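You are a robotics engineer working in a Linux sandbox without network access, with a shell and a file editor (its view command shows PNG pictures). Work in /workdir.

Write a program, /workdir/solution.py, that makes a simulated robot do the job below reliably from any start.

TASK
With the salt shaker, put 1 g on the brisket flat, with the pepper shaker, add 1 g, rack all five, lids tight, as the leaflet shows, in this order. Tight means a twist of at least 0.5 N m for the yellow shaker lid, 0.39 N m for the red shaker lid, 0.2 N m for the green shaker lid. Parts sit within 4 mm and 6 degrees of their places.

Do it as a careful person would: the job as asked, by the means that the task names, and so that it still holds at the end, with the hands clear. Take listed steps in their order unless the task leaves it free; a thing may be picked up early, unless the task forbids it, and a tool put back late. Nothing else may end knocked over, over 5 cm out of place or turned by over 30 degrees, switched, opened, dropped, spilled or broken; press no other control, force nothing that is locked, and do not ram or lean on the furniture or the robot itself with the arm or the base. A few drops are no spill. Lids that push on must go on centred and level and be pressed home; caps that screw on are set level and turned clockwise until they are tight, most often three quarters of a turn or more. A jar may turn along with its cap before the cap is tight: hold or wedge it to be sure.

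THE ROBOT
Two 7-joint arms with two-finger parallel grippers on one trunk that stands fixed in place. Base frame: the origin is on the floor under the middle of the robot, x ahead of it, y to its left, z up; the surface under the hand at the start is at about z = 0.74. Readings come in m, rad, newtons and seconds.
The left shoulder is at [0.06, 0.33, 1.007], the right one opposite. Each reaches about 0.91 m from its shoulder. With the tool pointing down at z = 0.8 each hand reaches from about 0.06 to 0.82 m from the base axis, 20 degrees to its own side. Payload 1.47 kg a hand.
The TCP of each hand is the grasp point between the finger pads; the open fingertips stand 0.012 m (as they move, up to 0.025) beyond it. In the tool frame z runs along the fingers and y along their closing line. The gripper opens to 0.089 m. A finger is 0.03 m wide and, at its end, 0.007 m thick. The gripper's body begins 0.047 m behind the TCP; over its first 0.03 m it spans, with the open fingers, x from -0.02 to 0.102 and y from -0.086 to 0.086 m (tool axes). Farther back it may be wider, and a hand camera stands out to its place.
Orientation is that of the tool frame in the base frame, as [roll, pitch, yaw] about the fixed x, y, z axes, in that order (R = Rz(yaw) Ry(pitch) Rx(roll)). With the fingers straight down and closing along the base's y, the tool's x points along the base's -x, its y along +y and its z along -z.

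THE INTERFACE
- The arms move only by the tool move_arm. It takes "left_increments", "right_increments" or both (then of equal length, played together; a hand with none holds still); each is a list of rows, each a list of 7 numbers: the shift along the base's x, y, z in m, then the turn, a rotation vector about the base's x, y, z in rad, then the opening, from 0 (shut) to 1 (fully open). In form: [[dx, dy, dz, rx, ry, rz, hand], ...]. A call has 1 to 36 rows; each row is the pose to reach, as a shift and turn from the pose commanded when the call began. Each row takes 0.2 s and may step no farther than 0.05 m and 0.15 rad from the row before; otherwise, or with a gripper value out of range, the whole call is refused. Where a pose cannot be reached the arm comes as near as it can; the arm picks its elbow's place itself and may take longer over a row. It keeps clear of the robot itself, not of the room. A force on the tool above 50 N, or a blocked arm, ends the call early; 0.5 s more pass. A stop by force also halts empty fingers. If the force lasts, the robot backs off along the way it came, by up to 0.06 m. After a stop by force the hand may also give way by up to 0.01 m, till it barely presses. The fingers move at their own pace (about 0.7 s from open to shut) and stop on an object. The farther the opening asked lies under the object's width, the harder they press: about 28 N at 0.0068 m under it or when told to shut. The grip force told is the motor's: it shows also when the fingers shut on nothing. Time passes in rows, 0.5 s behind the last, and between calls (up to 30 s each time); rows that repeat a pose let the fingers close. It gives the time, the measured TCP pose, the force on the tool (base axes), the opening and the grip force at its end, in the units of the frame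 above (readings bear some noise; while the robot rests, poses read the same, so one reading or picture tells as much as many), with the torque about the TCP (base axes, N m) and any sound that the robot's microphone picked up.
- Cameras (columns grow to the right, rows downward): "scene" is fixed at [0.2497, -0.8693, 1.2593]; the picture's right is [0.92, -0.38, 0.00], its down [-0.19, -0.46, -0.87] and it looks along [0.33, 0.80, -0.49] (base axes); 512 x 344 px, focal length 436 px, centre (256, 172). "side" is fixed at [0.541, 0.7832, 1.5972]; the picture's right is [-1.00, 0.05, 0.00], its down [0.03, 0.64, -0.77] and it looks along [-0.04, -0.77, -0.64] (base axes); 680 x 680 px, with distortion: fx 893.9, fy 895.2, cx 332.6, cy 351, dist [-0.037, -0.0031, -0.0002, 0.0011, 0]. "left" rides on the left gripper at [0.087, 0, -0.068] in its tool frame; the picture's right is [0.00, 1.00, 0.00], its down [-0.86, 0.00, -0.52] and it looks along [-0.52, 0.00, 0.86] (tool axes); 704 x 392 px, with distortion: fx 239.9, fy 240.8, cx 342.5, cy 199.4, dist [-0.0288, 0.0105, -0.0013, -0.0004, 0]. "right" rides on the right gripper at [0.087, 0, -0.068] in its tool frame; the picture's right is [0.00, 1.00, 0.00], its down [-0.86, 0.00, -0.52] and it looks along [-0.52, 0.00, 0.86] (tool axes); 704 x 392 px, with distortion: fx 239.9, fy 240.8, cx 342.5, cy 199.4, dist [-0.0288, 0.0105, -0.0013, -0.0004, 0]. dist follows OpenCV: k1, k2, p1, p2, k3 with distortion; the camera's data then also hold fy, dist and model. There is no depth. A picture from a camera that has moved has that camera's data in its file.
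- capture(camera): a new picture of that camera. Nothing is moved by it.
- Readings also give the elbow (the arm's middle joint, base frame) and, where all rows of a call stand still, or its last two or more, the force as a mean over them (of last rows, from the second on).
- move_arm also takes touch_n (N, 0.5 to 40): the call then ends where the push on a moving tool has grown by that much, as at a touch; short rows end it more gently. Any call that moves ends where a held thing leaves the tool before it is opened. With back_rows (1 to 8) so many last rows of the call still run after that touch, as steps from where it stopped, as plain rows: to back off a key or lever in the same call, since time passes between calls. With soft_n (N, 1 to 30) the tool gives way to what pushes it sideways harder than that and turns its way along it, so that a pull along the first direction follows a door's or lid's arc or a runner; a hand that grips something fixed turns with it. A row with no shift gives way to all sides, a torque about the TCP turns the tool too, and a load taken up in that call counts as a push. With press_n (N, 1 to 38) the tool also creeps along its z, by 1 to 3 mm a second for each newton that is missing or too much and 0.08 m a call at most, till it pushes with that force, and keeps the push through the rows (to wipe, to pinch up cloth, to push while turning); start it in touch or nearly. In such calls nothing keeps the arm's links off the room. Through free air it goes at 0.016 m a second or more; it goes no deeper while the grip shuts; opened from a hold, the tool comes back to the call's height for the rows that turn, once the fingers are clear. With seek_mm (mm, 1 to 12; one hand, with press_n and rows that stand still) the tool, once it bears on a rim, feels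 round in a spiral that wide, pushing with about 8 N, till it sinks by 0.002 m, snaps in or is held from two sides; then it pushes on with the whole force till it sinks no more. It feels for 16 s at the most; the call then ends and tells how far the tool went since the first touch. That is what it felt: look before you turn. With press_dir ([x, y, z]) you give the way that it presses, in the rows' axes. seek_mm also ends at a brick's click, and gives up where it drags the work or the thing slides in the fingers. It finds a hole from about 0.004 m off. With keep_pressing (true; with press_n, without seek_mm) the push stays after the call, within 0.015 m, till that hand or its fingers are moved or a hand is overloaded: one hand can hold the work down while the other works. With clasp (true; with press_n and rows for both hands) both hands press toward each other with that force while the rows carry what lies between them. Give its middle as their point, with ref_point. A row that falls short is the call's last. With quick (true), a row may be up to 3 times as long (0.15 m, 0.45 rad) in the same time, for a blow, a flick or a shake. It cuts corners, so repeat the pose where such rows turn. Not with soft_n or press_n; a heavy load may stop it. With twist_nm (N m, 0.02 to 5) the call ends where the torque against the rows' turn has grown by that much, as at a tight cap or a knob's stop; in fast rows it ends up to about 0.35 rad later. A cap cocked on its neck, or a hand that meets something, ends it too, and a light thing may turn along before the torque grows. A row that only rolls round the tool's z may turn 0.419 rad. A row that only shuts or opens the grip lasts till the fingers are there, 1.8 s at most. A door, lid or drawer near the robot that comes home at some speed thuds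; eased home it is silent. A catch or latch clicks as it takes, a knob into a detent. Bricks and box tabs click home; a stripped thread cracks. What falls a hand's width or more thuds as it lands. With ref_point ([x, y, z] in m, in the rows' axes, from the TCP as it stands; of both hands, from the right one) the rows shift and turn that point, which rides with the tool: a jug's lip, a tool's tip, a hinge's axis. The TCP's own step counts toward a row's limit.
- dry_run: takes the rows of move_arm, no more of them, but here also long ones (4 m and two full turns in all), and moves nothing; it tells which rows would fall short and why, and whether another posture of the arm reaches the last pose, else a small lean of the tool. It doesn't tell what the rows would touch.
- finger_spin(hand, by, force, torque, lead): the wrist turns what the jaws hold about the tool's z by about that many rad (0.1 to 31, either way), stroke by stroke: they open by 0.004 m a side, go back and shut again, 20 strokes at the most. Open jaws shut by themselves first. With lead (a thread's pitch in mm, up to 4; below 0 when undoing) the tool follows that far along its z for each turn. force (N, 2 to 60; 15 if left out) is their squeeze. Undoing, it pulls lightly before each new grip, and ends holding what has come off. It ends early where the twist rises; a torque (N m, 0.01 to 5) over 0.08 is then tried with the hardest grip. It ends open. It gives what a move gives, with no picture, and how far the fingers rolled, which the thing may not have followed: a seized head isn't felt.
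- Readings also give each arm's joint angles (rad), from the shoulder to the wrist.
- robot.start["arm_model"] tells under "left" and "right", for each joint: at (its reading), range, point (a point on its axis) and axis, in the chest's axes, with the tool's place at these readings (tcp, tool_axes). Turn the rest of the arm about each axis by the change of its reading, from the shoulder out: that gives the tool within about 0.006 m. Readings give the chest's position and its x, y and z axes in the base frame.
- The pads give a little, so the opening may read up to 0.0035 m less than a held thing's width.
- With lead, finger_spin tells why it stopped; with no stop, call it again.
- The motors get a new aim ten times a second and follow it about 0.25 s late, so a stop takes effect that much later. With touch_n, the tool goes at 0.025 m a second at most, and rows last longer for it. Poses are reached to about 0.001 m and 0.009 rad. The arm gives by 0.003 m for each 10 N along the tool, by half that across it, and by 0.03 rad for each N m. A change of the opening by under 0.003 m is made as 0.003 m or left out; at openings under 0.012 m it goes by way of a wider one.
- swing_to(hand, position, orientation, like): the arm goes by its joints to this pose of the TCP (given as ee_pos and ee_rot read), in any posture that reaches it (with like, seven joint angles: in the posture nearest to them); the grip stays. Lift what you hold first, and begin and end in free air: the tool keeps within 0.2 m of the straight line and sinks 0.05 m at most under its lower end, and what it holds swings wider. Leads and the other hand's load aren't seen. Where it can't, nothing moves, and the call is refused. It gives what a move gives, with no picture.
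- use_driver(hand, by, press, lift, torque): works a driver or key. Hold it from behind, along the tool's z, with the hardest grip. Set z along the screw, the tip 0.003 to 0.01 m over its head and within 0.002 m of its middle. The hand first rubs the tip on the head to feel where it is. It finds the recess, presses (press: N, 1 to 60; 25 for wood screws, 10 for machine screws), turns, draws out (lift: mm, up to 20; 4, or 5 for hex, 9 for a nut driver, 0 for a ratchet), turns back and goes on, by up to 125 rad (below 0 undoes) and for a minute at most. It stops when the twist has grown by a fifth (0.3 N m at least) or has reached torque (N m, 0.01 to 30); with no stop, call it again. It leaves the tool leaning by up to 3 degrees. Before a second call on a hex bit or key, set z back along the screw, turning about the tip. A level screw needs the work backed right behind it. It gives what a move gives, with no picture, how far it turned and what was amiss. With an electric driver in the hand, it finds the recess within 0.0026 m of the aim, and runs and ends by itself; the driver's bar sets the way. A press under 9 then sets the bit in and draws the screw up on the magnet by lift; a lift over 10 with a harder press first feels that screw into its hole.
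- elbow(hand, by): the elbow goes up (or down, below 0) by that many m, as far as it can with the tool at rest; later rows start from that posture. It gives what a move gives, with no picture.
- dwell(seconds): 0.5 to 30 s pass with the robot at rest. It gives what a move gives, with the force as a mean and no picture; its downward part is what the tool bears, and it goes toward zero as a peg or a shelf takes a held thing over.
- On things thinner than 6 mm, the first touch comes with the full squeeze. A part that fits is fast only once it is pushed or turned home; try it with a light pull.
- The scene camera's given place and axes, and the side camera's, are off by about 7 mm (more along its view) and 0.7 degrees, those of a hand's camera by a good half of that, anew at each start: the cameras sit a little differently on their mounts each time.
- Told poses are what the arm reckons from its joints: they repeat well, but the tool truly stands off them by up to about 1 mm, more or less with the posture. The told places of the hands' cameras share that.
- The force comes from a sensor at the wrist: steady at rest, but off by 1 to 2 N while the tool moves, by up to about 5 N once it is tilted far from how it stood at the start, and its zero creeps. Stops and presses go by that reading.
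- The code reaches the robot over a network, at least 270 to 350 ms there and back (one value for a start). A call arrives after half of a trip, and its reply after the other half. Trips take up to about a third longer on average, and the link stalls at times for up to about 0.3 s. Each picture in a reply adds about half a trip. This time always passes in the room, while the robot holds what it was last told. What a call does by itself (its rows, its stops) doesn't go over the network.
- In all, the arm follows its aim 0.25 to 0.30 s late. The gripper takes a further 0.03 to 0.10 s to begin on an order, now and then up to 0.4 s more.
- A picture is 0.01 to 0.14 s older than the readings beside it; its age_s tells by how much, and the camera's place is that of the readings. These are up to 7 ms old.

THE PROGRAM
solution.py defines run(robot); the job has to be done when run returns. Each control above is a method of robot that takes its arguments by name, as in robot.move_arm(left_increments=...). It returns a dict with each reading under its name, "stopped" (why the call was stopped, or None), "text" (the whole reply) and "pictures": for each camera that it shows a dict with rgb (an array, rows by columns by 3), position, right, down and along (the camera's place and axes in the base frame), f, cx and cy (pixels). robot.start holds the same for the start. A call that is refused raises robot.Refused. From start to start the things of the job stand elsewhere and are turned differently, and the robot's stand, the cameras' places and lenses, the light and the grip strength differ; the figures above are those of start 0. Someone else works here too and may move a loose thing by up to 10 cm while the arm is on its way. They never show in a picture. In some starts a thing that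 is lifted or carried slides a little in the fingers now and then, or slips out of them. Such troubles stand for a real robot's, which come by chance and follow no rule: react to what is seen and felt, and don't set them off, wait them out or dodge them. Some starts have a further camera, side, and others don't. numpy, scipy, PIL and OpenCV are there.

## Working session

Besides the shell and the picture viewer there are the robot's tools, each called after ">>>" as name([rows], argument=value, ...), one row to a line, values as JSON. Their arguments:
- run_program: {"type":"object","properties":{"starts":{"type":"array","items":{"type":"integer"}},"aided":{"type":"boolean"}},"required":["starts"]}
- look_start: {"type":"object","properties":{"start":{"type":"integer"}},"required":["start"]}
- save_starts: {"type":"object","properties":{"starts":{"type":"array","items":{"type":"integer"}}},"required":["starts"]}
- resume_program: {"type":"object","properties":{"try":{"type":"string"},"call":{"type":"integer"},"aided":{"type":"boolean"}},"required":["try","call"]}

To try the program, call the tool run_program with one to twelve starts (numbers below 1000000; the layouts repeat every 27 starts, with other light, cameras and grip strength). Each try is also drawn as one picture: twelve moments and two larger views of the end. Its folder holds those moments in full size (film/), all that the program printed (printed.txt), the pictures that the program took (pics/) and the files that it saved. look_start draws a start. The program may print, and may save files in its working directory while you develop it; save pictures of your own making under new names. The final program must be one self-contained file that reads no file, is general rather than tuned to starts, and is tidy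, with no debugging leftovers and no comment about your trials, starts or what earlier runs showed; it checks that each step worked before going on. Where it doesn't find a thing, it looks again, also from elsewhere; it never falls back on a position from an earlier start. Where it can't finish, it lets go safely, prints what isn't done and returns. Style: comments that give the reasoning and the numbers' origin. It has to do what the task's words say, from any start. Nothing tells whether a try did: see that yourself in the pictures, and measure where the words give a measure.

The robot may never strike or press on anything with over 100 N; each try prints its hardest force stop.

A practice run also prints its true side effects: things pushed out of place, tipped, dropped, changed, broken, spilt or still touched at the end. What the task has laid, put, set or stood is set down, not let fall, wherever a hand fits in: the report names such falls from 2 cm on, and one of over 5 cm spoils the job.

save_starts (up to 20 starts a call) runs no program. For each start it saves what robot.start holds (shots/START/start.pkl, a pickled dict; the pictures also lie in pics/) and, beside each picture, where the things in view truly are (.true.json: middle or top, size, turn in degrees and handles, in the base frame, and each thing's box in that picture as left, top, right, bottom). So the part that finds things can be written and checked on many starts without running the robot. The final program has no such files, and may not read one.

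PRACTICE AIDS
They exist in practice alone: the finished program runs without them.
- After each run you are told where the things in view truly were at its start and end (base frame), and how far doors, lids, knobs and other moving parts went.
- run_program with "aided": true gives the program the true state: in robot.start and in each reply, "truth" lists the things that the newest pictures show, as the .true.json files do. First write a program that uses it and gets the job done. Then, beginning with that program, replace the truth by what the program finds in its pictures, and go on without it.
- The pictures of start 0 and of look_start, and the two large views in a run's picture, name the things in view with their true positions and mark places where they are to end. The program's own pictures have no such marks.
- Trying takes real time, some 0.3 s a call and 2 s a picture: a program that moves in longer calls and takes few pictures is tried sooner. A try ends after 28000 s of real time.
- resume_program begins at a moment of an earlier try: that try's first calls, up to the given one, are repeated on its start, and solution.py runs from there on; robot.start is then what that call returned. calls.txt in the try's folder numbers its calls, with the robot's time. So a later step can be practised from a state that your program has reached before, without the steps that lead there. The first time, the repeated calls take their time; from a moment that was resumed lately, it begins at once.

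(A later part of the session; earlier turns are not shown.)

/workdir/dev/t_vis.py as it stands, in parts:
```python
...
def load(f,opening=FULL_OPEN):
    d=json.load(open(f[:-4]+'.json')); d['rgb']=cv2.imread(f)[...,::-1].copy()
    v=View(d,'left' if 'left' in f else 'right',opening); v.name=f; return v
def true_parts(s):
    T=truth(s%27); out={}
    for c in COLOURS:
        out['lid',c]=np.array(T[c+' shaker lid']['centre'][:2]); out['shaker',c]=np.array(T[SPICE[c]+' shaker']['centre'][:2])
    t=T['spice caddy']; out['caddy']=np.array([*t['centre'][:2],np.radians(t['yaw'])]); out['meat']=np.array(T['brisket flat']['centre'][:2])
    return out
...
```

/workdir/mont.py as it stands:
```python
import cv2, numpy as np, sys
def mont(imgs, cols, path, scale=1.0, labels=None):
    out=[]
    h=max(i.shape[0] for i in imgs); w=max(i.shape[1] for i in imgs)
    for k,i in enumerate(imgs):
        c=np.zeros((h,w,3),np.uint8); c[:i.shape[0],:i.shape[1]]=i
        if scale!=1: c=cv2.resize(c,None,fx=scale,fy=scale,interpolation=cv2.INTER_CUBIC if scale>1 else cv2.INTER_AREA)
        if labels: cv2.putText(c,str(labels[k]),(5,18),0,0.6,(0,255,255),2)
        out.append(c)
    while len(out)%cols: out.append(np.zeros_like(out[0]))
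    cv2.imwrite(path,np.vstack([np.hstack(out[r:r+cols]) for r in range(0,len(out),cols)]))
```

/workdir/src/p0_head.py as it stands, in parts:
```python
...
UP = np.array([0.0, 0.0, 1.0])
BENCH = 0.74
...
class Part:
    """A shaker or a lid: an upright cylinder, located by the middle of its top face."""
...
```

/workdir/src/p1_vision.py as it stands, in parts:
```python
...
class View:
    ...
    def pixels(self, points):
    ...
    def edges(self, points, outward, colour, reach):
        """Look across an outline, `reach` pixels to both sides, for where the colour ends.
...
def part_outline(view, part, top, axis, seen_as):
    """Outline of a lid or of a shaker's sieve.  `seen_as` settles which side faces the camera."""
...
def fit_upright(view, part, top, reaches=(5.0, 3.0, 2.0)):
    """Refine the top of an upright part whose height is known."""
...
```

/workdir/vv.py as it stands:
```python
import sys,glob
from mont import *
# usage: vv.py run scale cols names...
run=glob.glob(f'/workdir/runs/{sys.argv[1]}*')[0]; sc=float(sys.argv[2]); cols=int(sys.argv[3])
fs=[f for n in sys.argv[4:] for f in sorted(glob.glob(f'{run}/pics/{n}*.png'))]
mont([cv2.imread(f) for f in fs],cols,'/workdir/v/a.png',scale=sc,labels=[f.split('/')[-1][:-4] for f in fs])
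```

```bash
cd /workdir; cut -c1-130 runs/019_start14/log.txt | sed 's/lid z.*//' 
```

```text
 l t 90.0 p [0.5759, -0.1364, 0.942] F [-0.2, 0.5, -0.3] M [-0.08, -0.04, -0.01] w 0.0476 27.2   
 l t 92.0 p [0.56, -0.0304, 1.0554] F [-0.11, 0.59, -0.37] M [-0.04, 0.03, 0.0] w 0.0476 26.9   
[ 0.559 -0.031  0.996]
swing r t 95.3 p [0.5143, -0.1087, 0.9843] F [-0.1, 2.0, 0.7] M [-0.23, 0.1, -0.27] w 0.0888 0.0 ('q', [0.05, 0.0, 0.03, 2.57, 2.1
 r t 97.6 p [0.5593, -0.031, 0.9837] F [0.25, 1.97, 0.33] M [-0.2, 0.08, -0.25] w 0.0888 0.1   
grip r t 99.6 p [0.5591, -0.0313, 0.9839] F [-0.15, 1.86, 0.6] M [-0.24, 0.11, -0.28] w 0.0444 28.1   
 l t 101.8 p [0.5601, -0.0304, 1.0553] F [0.37, -0.05, -0.13] M [0.0, 0.04, -0.01] w 0.0476 28.4   
0 tq 0.19 other -0.17 F [0.0, -0.2, -0.2] M [-0.02, 0.03, 0.18] jar 22.0 1 rel 57.0 
1 tq 0.25 other -0.20 F [-0.4, -0.3, -0.1] M [-0.03, 0.0, 0.24] jar 22.0 1 rel 59.0 
2 tq 0.31 other -0.28 F [-0.2, -0.2, -0.2] M [-0.04, 0.01, 0.3] jar 22.0 1 rel 61.0 
3 tq 0.36 other -0.35 F [-0.1, 0.0, 0.1] M [-0.05, 0.02, 0.35] jar 22.0 1 rel 63.0 
4 tq 0.40 other -0.38 F [0.1, 0.5, -0.2] M [-0.06, 0.02, 0.39] jar 21.0 1 rel 64.0 
5 tq 0.31 other -0.28 F [0.1, 1.7, -0.5] M [0.03, -0.04, 0.3] jar 19.0 1 rel 64.0 
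6 tq 0.33 other -0.32 F [-0.3, 2.5, -0.2] M [0.05, 0.0, 0.32] jar 17.0 1 rel 64.0 
7 tq 0.42 other -0.41 F [-0.1, 3.0, 0.1] M [0.1, -0.1, 0.41] jar 16.0 1 rel 65.0 
8 tq 0.47 other -0.49 F [-0.3, 2.7, 0.2] M [0.02, -0.09, 0.46] jar 16.0 1 rel 67.0 
9 tq 0.54 other -0.57 F [-0.2, 3.3, -0.3] M [0.08, -0.12, 0.53] jar 16.0 1 rel 69.0 
10 tq 0.58 other -0.59 F [0.4, 3.1, -0.6] M [0.01, -0.04, 0.57] jar 15.0 1 rel 70.0 
11 tq 0.60 other -0.65 F [0.3, 3.0, -0.2] M [0.09, -0.06, 0.59] jar 15.0 1 rel 72.0 
12 tq 0.63 other -0.66 F [-0.1, 3.0, -0.4] M [-0.01, -0.11, 0.62] jar 14.0 1 rel 73.0 
13 tq 0.67 other -0.68 F [0.5, 3.0, -1.0] M [0.0, -0.07, 0.66] jar 13.0 1 rel 74.0 
14 tq 0.69 other -0.74 F [0.6, 3.7, -0.6] M [0.03, -0.08, 0.68] jar 13.0 1 rel 75.0 
15 tq 0.74 other -0.76 F [1.1, 3.4, -0.7] M [-0.04, -0.08, 0.73] jar 13.0 1 rel 77.0 
16 tq 0.74 other -0.73 F [0.8, 3.5, -0.6] M [-0.07, -0.05, 0.73] jar 12.0 1 rel 78.0 
17 tq 0.71 other -0.75 F [0.8, 3.1, -0.5] M [-0.11, -0.08, 0.7] jar 13.0 1 rel 81.0 
18 tq 0.88 other -0.88 F [1.0, 2.6, -0.6] M [-0.05, -0.08, 0.87] jar 11.0 2 rel 81.0 
19 tq 0.85 other -0.83 F [0.2, 2.7, -0.2] M [-0.06, -0.07, 0.84] jar 11.0 2 rel 81.0 
20 tq 0.79 other -0.79 F [-0.4, 3.6, 0.3] M [-0.01, -0.09, 0.78] jar 9.0 2 rel 81.0 
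21 tq 0.78 other -0.78 F [-0.3, 3.3, 0.2] M [-0.03, -0.08, 0.77] jar 7.0 3 rel 81.0 
22 tq 0.74 other -0.79 F [-0.2, 2.4, -0.5] M [-0.02, -0.07, 0.73] jar 5.0 4 rel 80.0 
23 tq 0.66 other -0.65 F [-0.5, 1.1, -1.1] M [0.04, -0.02, 0.65] jar 3.0 4 rel 80.0 
24 tq 0.57 other -0.57 F [-0.5, 2.2, -1.0] M [-0.03, -0.04, 0.56] jar 1.0 4 rel 80.0 
25 tq 0.54 other -0.53 F [-0.5, 1.8, -0.8] M [0.03, 0.04, 0.53] jar -1.0 4 rel 81.0 
26 tq -0.15 other 0.16 F [-2.0, 2.5, -0.4] M [0.04, 0.02, -0.16] jar 0.0 4 rel 80.0 
27 tq -0.44 other 0.46 F [-1.7, 2.4, -0.5] M [0.12, 0.11, -0.45] jar 2.0 4 rel 80.0 
28 tq -0.46 other 0.48 F [-2.4, 1.5, -0.8] M [0.05, 0.1, -0.47] jar 5.0 4 rel 81.0 
29 tq -0.39 other 0.41 F [-2.9, 0.9, -0.5] M [0.02, -0.01, -0.4] jar 7.0 4 rel 80.0 
30 tq -0.36 other 0.38 F [-3.1, 0.7, -0.3] M [-0.06, 0.01, -0.37] jar 10.0 4 rel 80.0 
31 tq -0.34 other 0.37 F [-3.6, 0.5, -0.6] M [-0.08, 0.02, -0.35] jar 13.0 3 rel 81.0 
32 tq -0.43 other 0.48 F [-3.9, -0.6, -0.6] M [-0.06, -0.02, -0.44] jar 15.0 3 rel 81.0 
33 tq -0.62 other 0.66 F [-3.9, -0.2, -0.5] M [-0.18, 0.0, -0.63] jar 17.0 4 rel 80.0 
```

```bash
cd /workdir; grep -n -B4 -A6 "t 85.5" runs/015_start68/log.txt | cut -c1-420; ls runs/015_start68/pics runs/015_start95/pics runs/015_start0/pics | tr '\n' ' '
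```

```text
44-grip l t 76.3 p [0.4211, -0.1433, 0.8286] F [0.19, -0.1, 0.3] M [0.01, 0.06, -0.01] w 0.0483 27.9   
45- l t 78.8 p [0.4215, -0.1433, 0.9696] F [0.1, -0.1, -1.7] M [0.01, 0.0, -0.01] w 0.0483 28.1   
46- l t 80.9 p [0.6576, -0.1351, 0.9704] F [0.2, -0.3, -0.8] M [0.01, 0.01, -0.01] w 0.0483 27.7   
47- l t 82.8 p [0.6565, -0.135, 0.8739] F [0.19, -0.3, -2.08] M [0.01, 0.02, -0.01] w 0.0483 28.3   
48: l t 85.5 p [0.657, -0.1345, 0.8584] F [0.8, -0.2, -1.4] M [0.03, -0.02, 0.0] w 0.0483 27.6  stopped in row 6 (left hand): the force on the tool changed by as much as was asked; the c 
49-      jar [0.656, -0.134, 0.817] 0.0 1 rel 96.0 lid [0.536, 0.065, 0.748] 0 caddy [0.605, -0.118, 0.757] 121.0 0
50- l t 103.0 p [0.6602, -0.1336, 0.8562] F [2.41, 2.13, 6.66] M [-0.07, 0.13, -0.02] w 0.0477 26.5   ['the left tool went since the first touch: [0.0009, 0.0024, -0.0022]']
51-      jar [0.658, -0.134, 0.816] 5.0 3 rel 101.0 lid [0.536, 0.065, 0.748] 0 caddy [0.605, -0.118, 0.757] 121.0 0
52- l t 104.4 p [0.6609, -0.1336, 0.8556] F [0.9, 0.6, -1.6] M [0.07, -0.07, -0.02] w 0.0477 26.0  stopped in row 3 (left hand): the force on the tool changed by as much as was asked; the c 
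53-grip l t 105.8 p [0.661, -0.1338, 0.8559] F [0.2, 0.0, -0.33] M [0.02, 0.02, -0.01] w 0.0664 0.1   
54- l t 107.7 p [0.6611, -0.1333, 0.9758] F [0.2, -0.2, 0.0] M [0.0, 0.01, -0.02] w 0.0664 0.1   
runs/015_start0/pics: 000_left.json 000_left.png 000_right.json 000_right.png 000_scene.json 000_scene.png 000_side.json 000_side.png 006_right.json 006_right.png 113_right.json 113_right.png 116_right.json 116_right.png 125_right.json 125_right.png 134_right.json 134_right.png 158_right.json 158_right.png  runs/015_start68/pics: 000_left.json 000_left.png 000_right.json 000_right.png 000_scene.json 000_scene.png 000_side.json 000_side.png 004_left.json 004_left.png 011_left.json 011_left.png 016_left.json 016_left.png 019_left.json 019_left.png 026_left.json 026_left.png 030_left.json 030_left.png 046_left.json 046_left.png 048_left.json 048_left.png 056_left.json 056_left.png 064_left.json 064_left.png 067_left.json 067_left.png 074_left.json 074_left.png 078_left.json 078_left.png 092_left.json 092_left.png  runs/015_start95/pics: 000_left.json 000_left.png 000_right.json 000_right.png 000_scene.json 000_scene.png 000_side.json 000_side.png 004_left.json 004_left.png 012_left.json 012_left.png 017_left.json 017_left.png 019_left.json 019_left.png 027_left.json 027_left.png 031_left.json 031_left.png 062_side.json 062_side.png 067_left.json 067_left.png 
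```

```bash
cd /workdir; python3 vv.py 015_start68 0.7 3 '0[0-9][0-9]_left'
```

```text
(no output)
```

View /workdir/v/a.png

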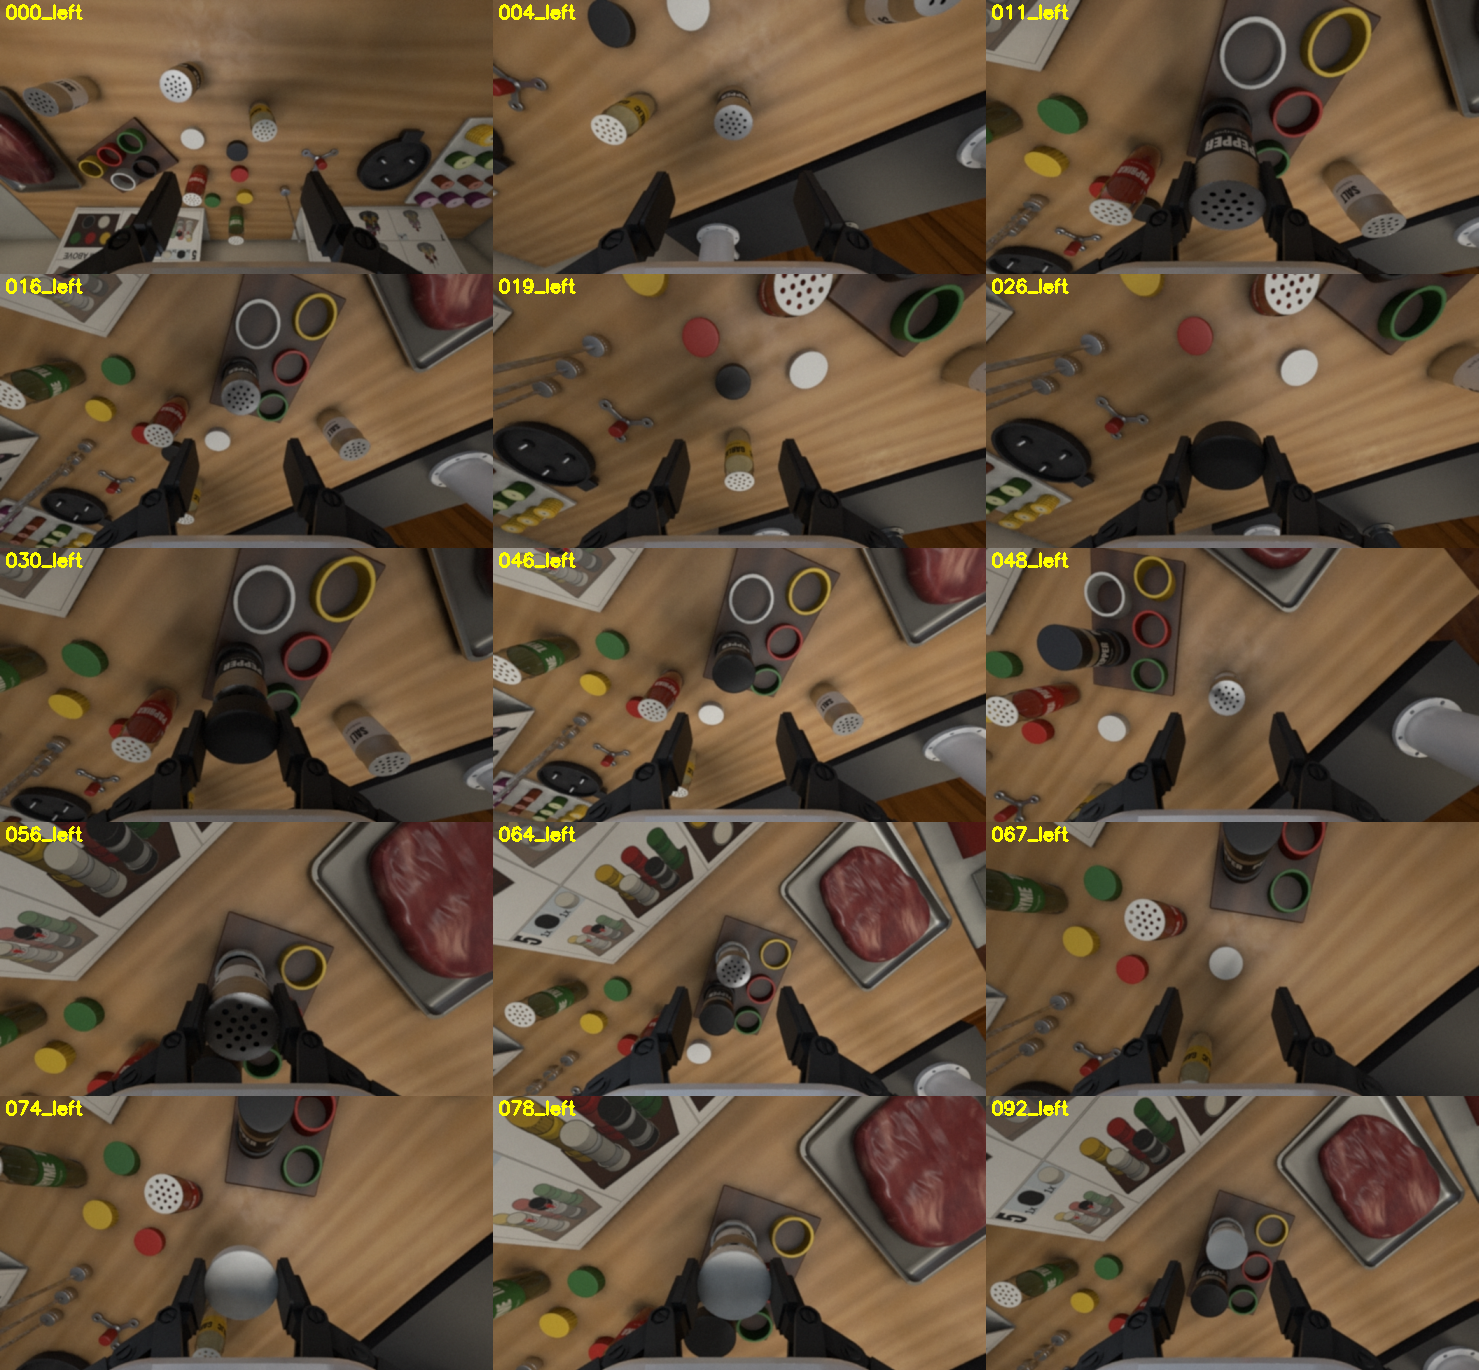

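```bash
cd /workdir; python3 - <<'EOF'
from mont import *
import glob
ims=[];lab=[]
for s in (0,16):
    for n in ('116','125','134','158'):
        f=glob.glob(f'runs/015_start{s}/pics/{n}_right.png')
        if f:
            im=cv2.imread(f[0]); ims.append(im[0:260,190:500]); lab.append(f'{s} {n}')
mont(ims,4,'v/a.png',scale=1.45,labels=lab)
EOF
```

```text
(no output)
```

View /workdir/v/a.png

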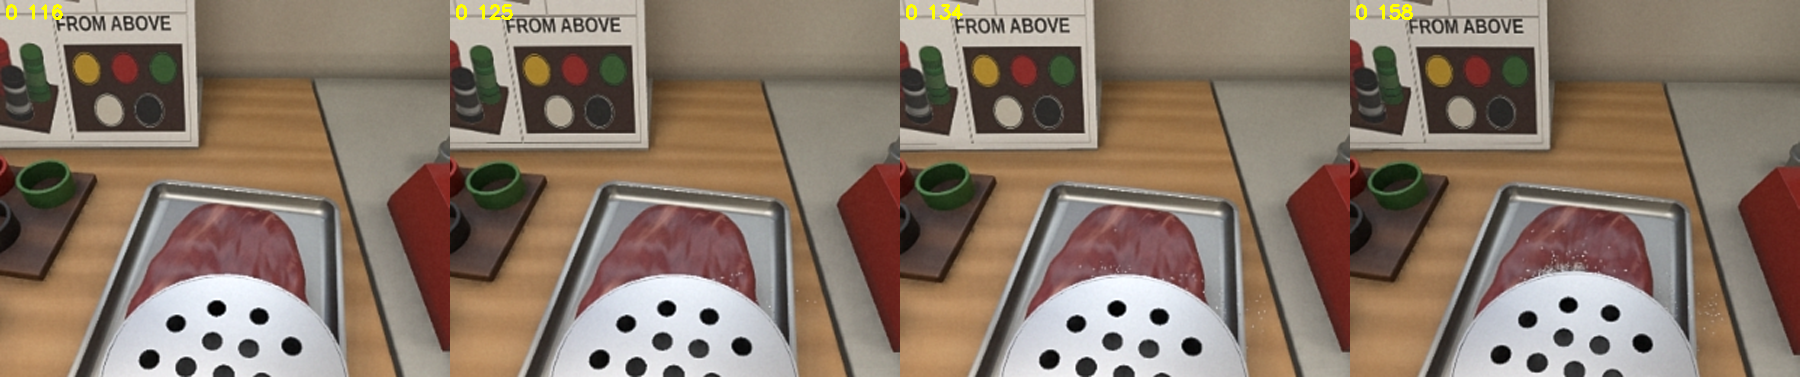

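```bash
cd /workdir; cat > dev/t_ov.py <<'EOF'
from t_vis import *
ims=[];lab=[]
for s,f in ((0,'runs/010_start0/pics/0*_left.png'),(14,'runs/015_start68/pics/019_left.png'),(14,'runs/015_start68/pics/067_left.png'),(5,'runs/010_start5/pics/0*_right.png')):
    fs=sorted(glob.glob(f)); v=load(fs[min(2,len(fs)-1)]); TP=true_parts(s)
    for k,xy in TP.items():
        if k[0] not in('lid','shaker'): continue
        p=Part(*k); top=np.append(xy,BENCH+p.height); c=v.pixels(top)
        if not(45<c[0]<660 and 45<c[1]<345): continue
        t,m,vis=fit_upright(v,p,top)
        x0,y0=int(c[0])-40,int(c[1])-40; im=cv2.resize(np.clip(v.rgb,0,255).astype(np.uint8)[y0:y0+80,x0:x0+80,::-1],None,fx=3,fy=3,interpolation=cv2.INTER_CUBIC)
        for pc in part_outline(v,p,t,UP,t):
            e,n,vi,fo=v.edges(*pc,2.0)
            for q in v.pixels(pc[0]): cv2.circle(im,tuple(((q-(x0,y0)+.5)*3).astype(int)),0,(255,255,0),-1)
            for q in e[fo]: cv2.circle(im,tuple(((q-(x0,y0)+.5)*3).astype(int)),0,(255,0,255),-1)
        ims.append(im); lab.append(f'{k[1][0]}{k[0][0]} {m:.2f}')
mont(ims[:28],7,'v/a.png',labels=lab)
EOF
cd dev; python3 t_ov.py
```

```text
(no output)
```

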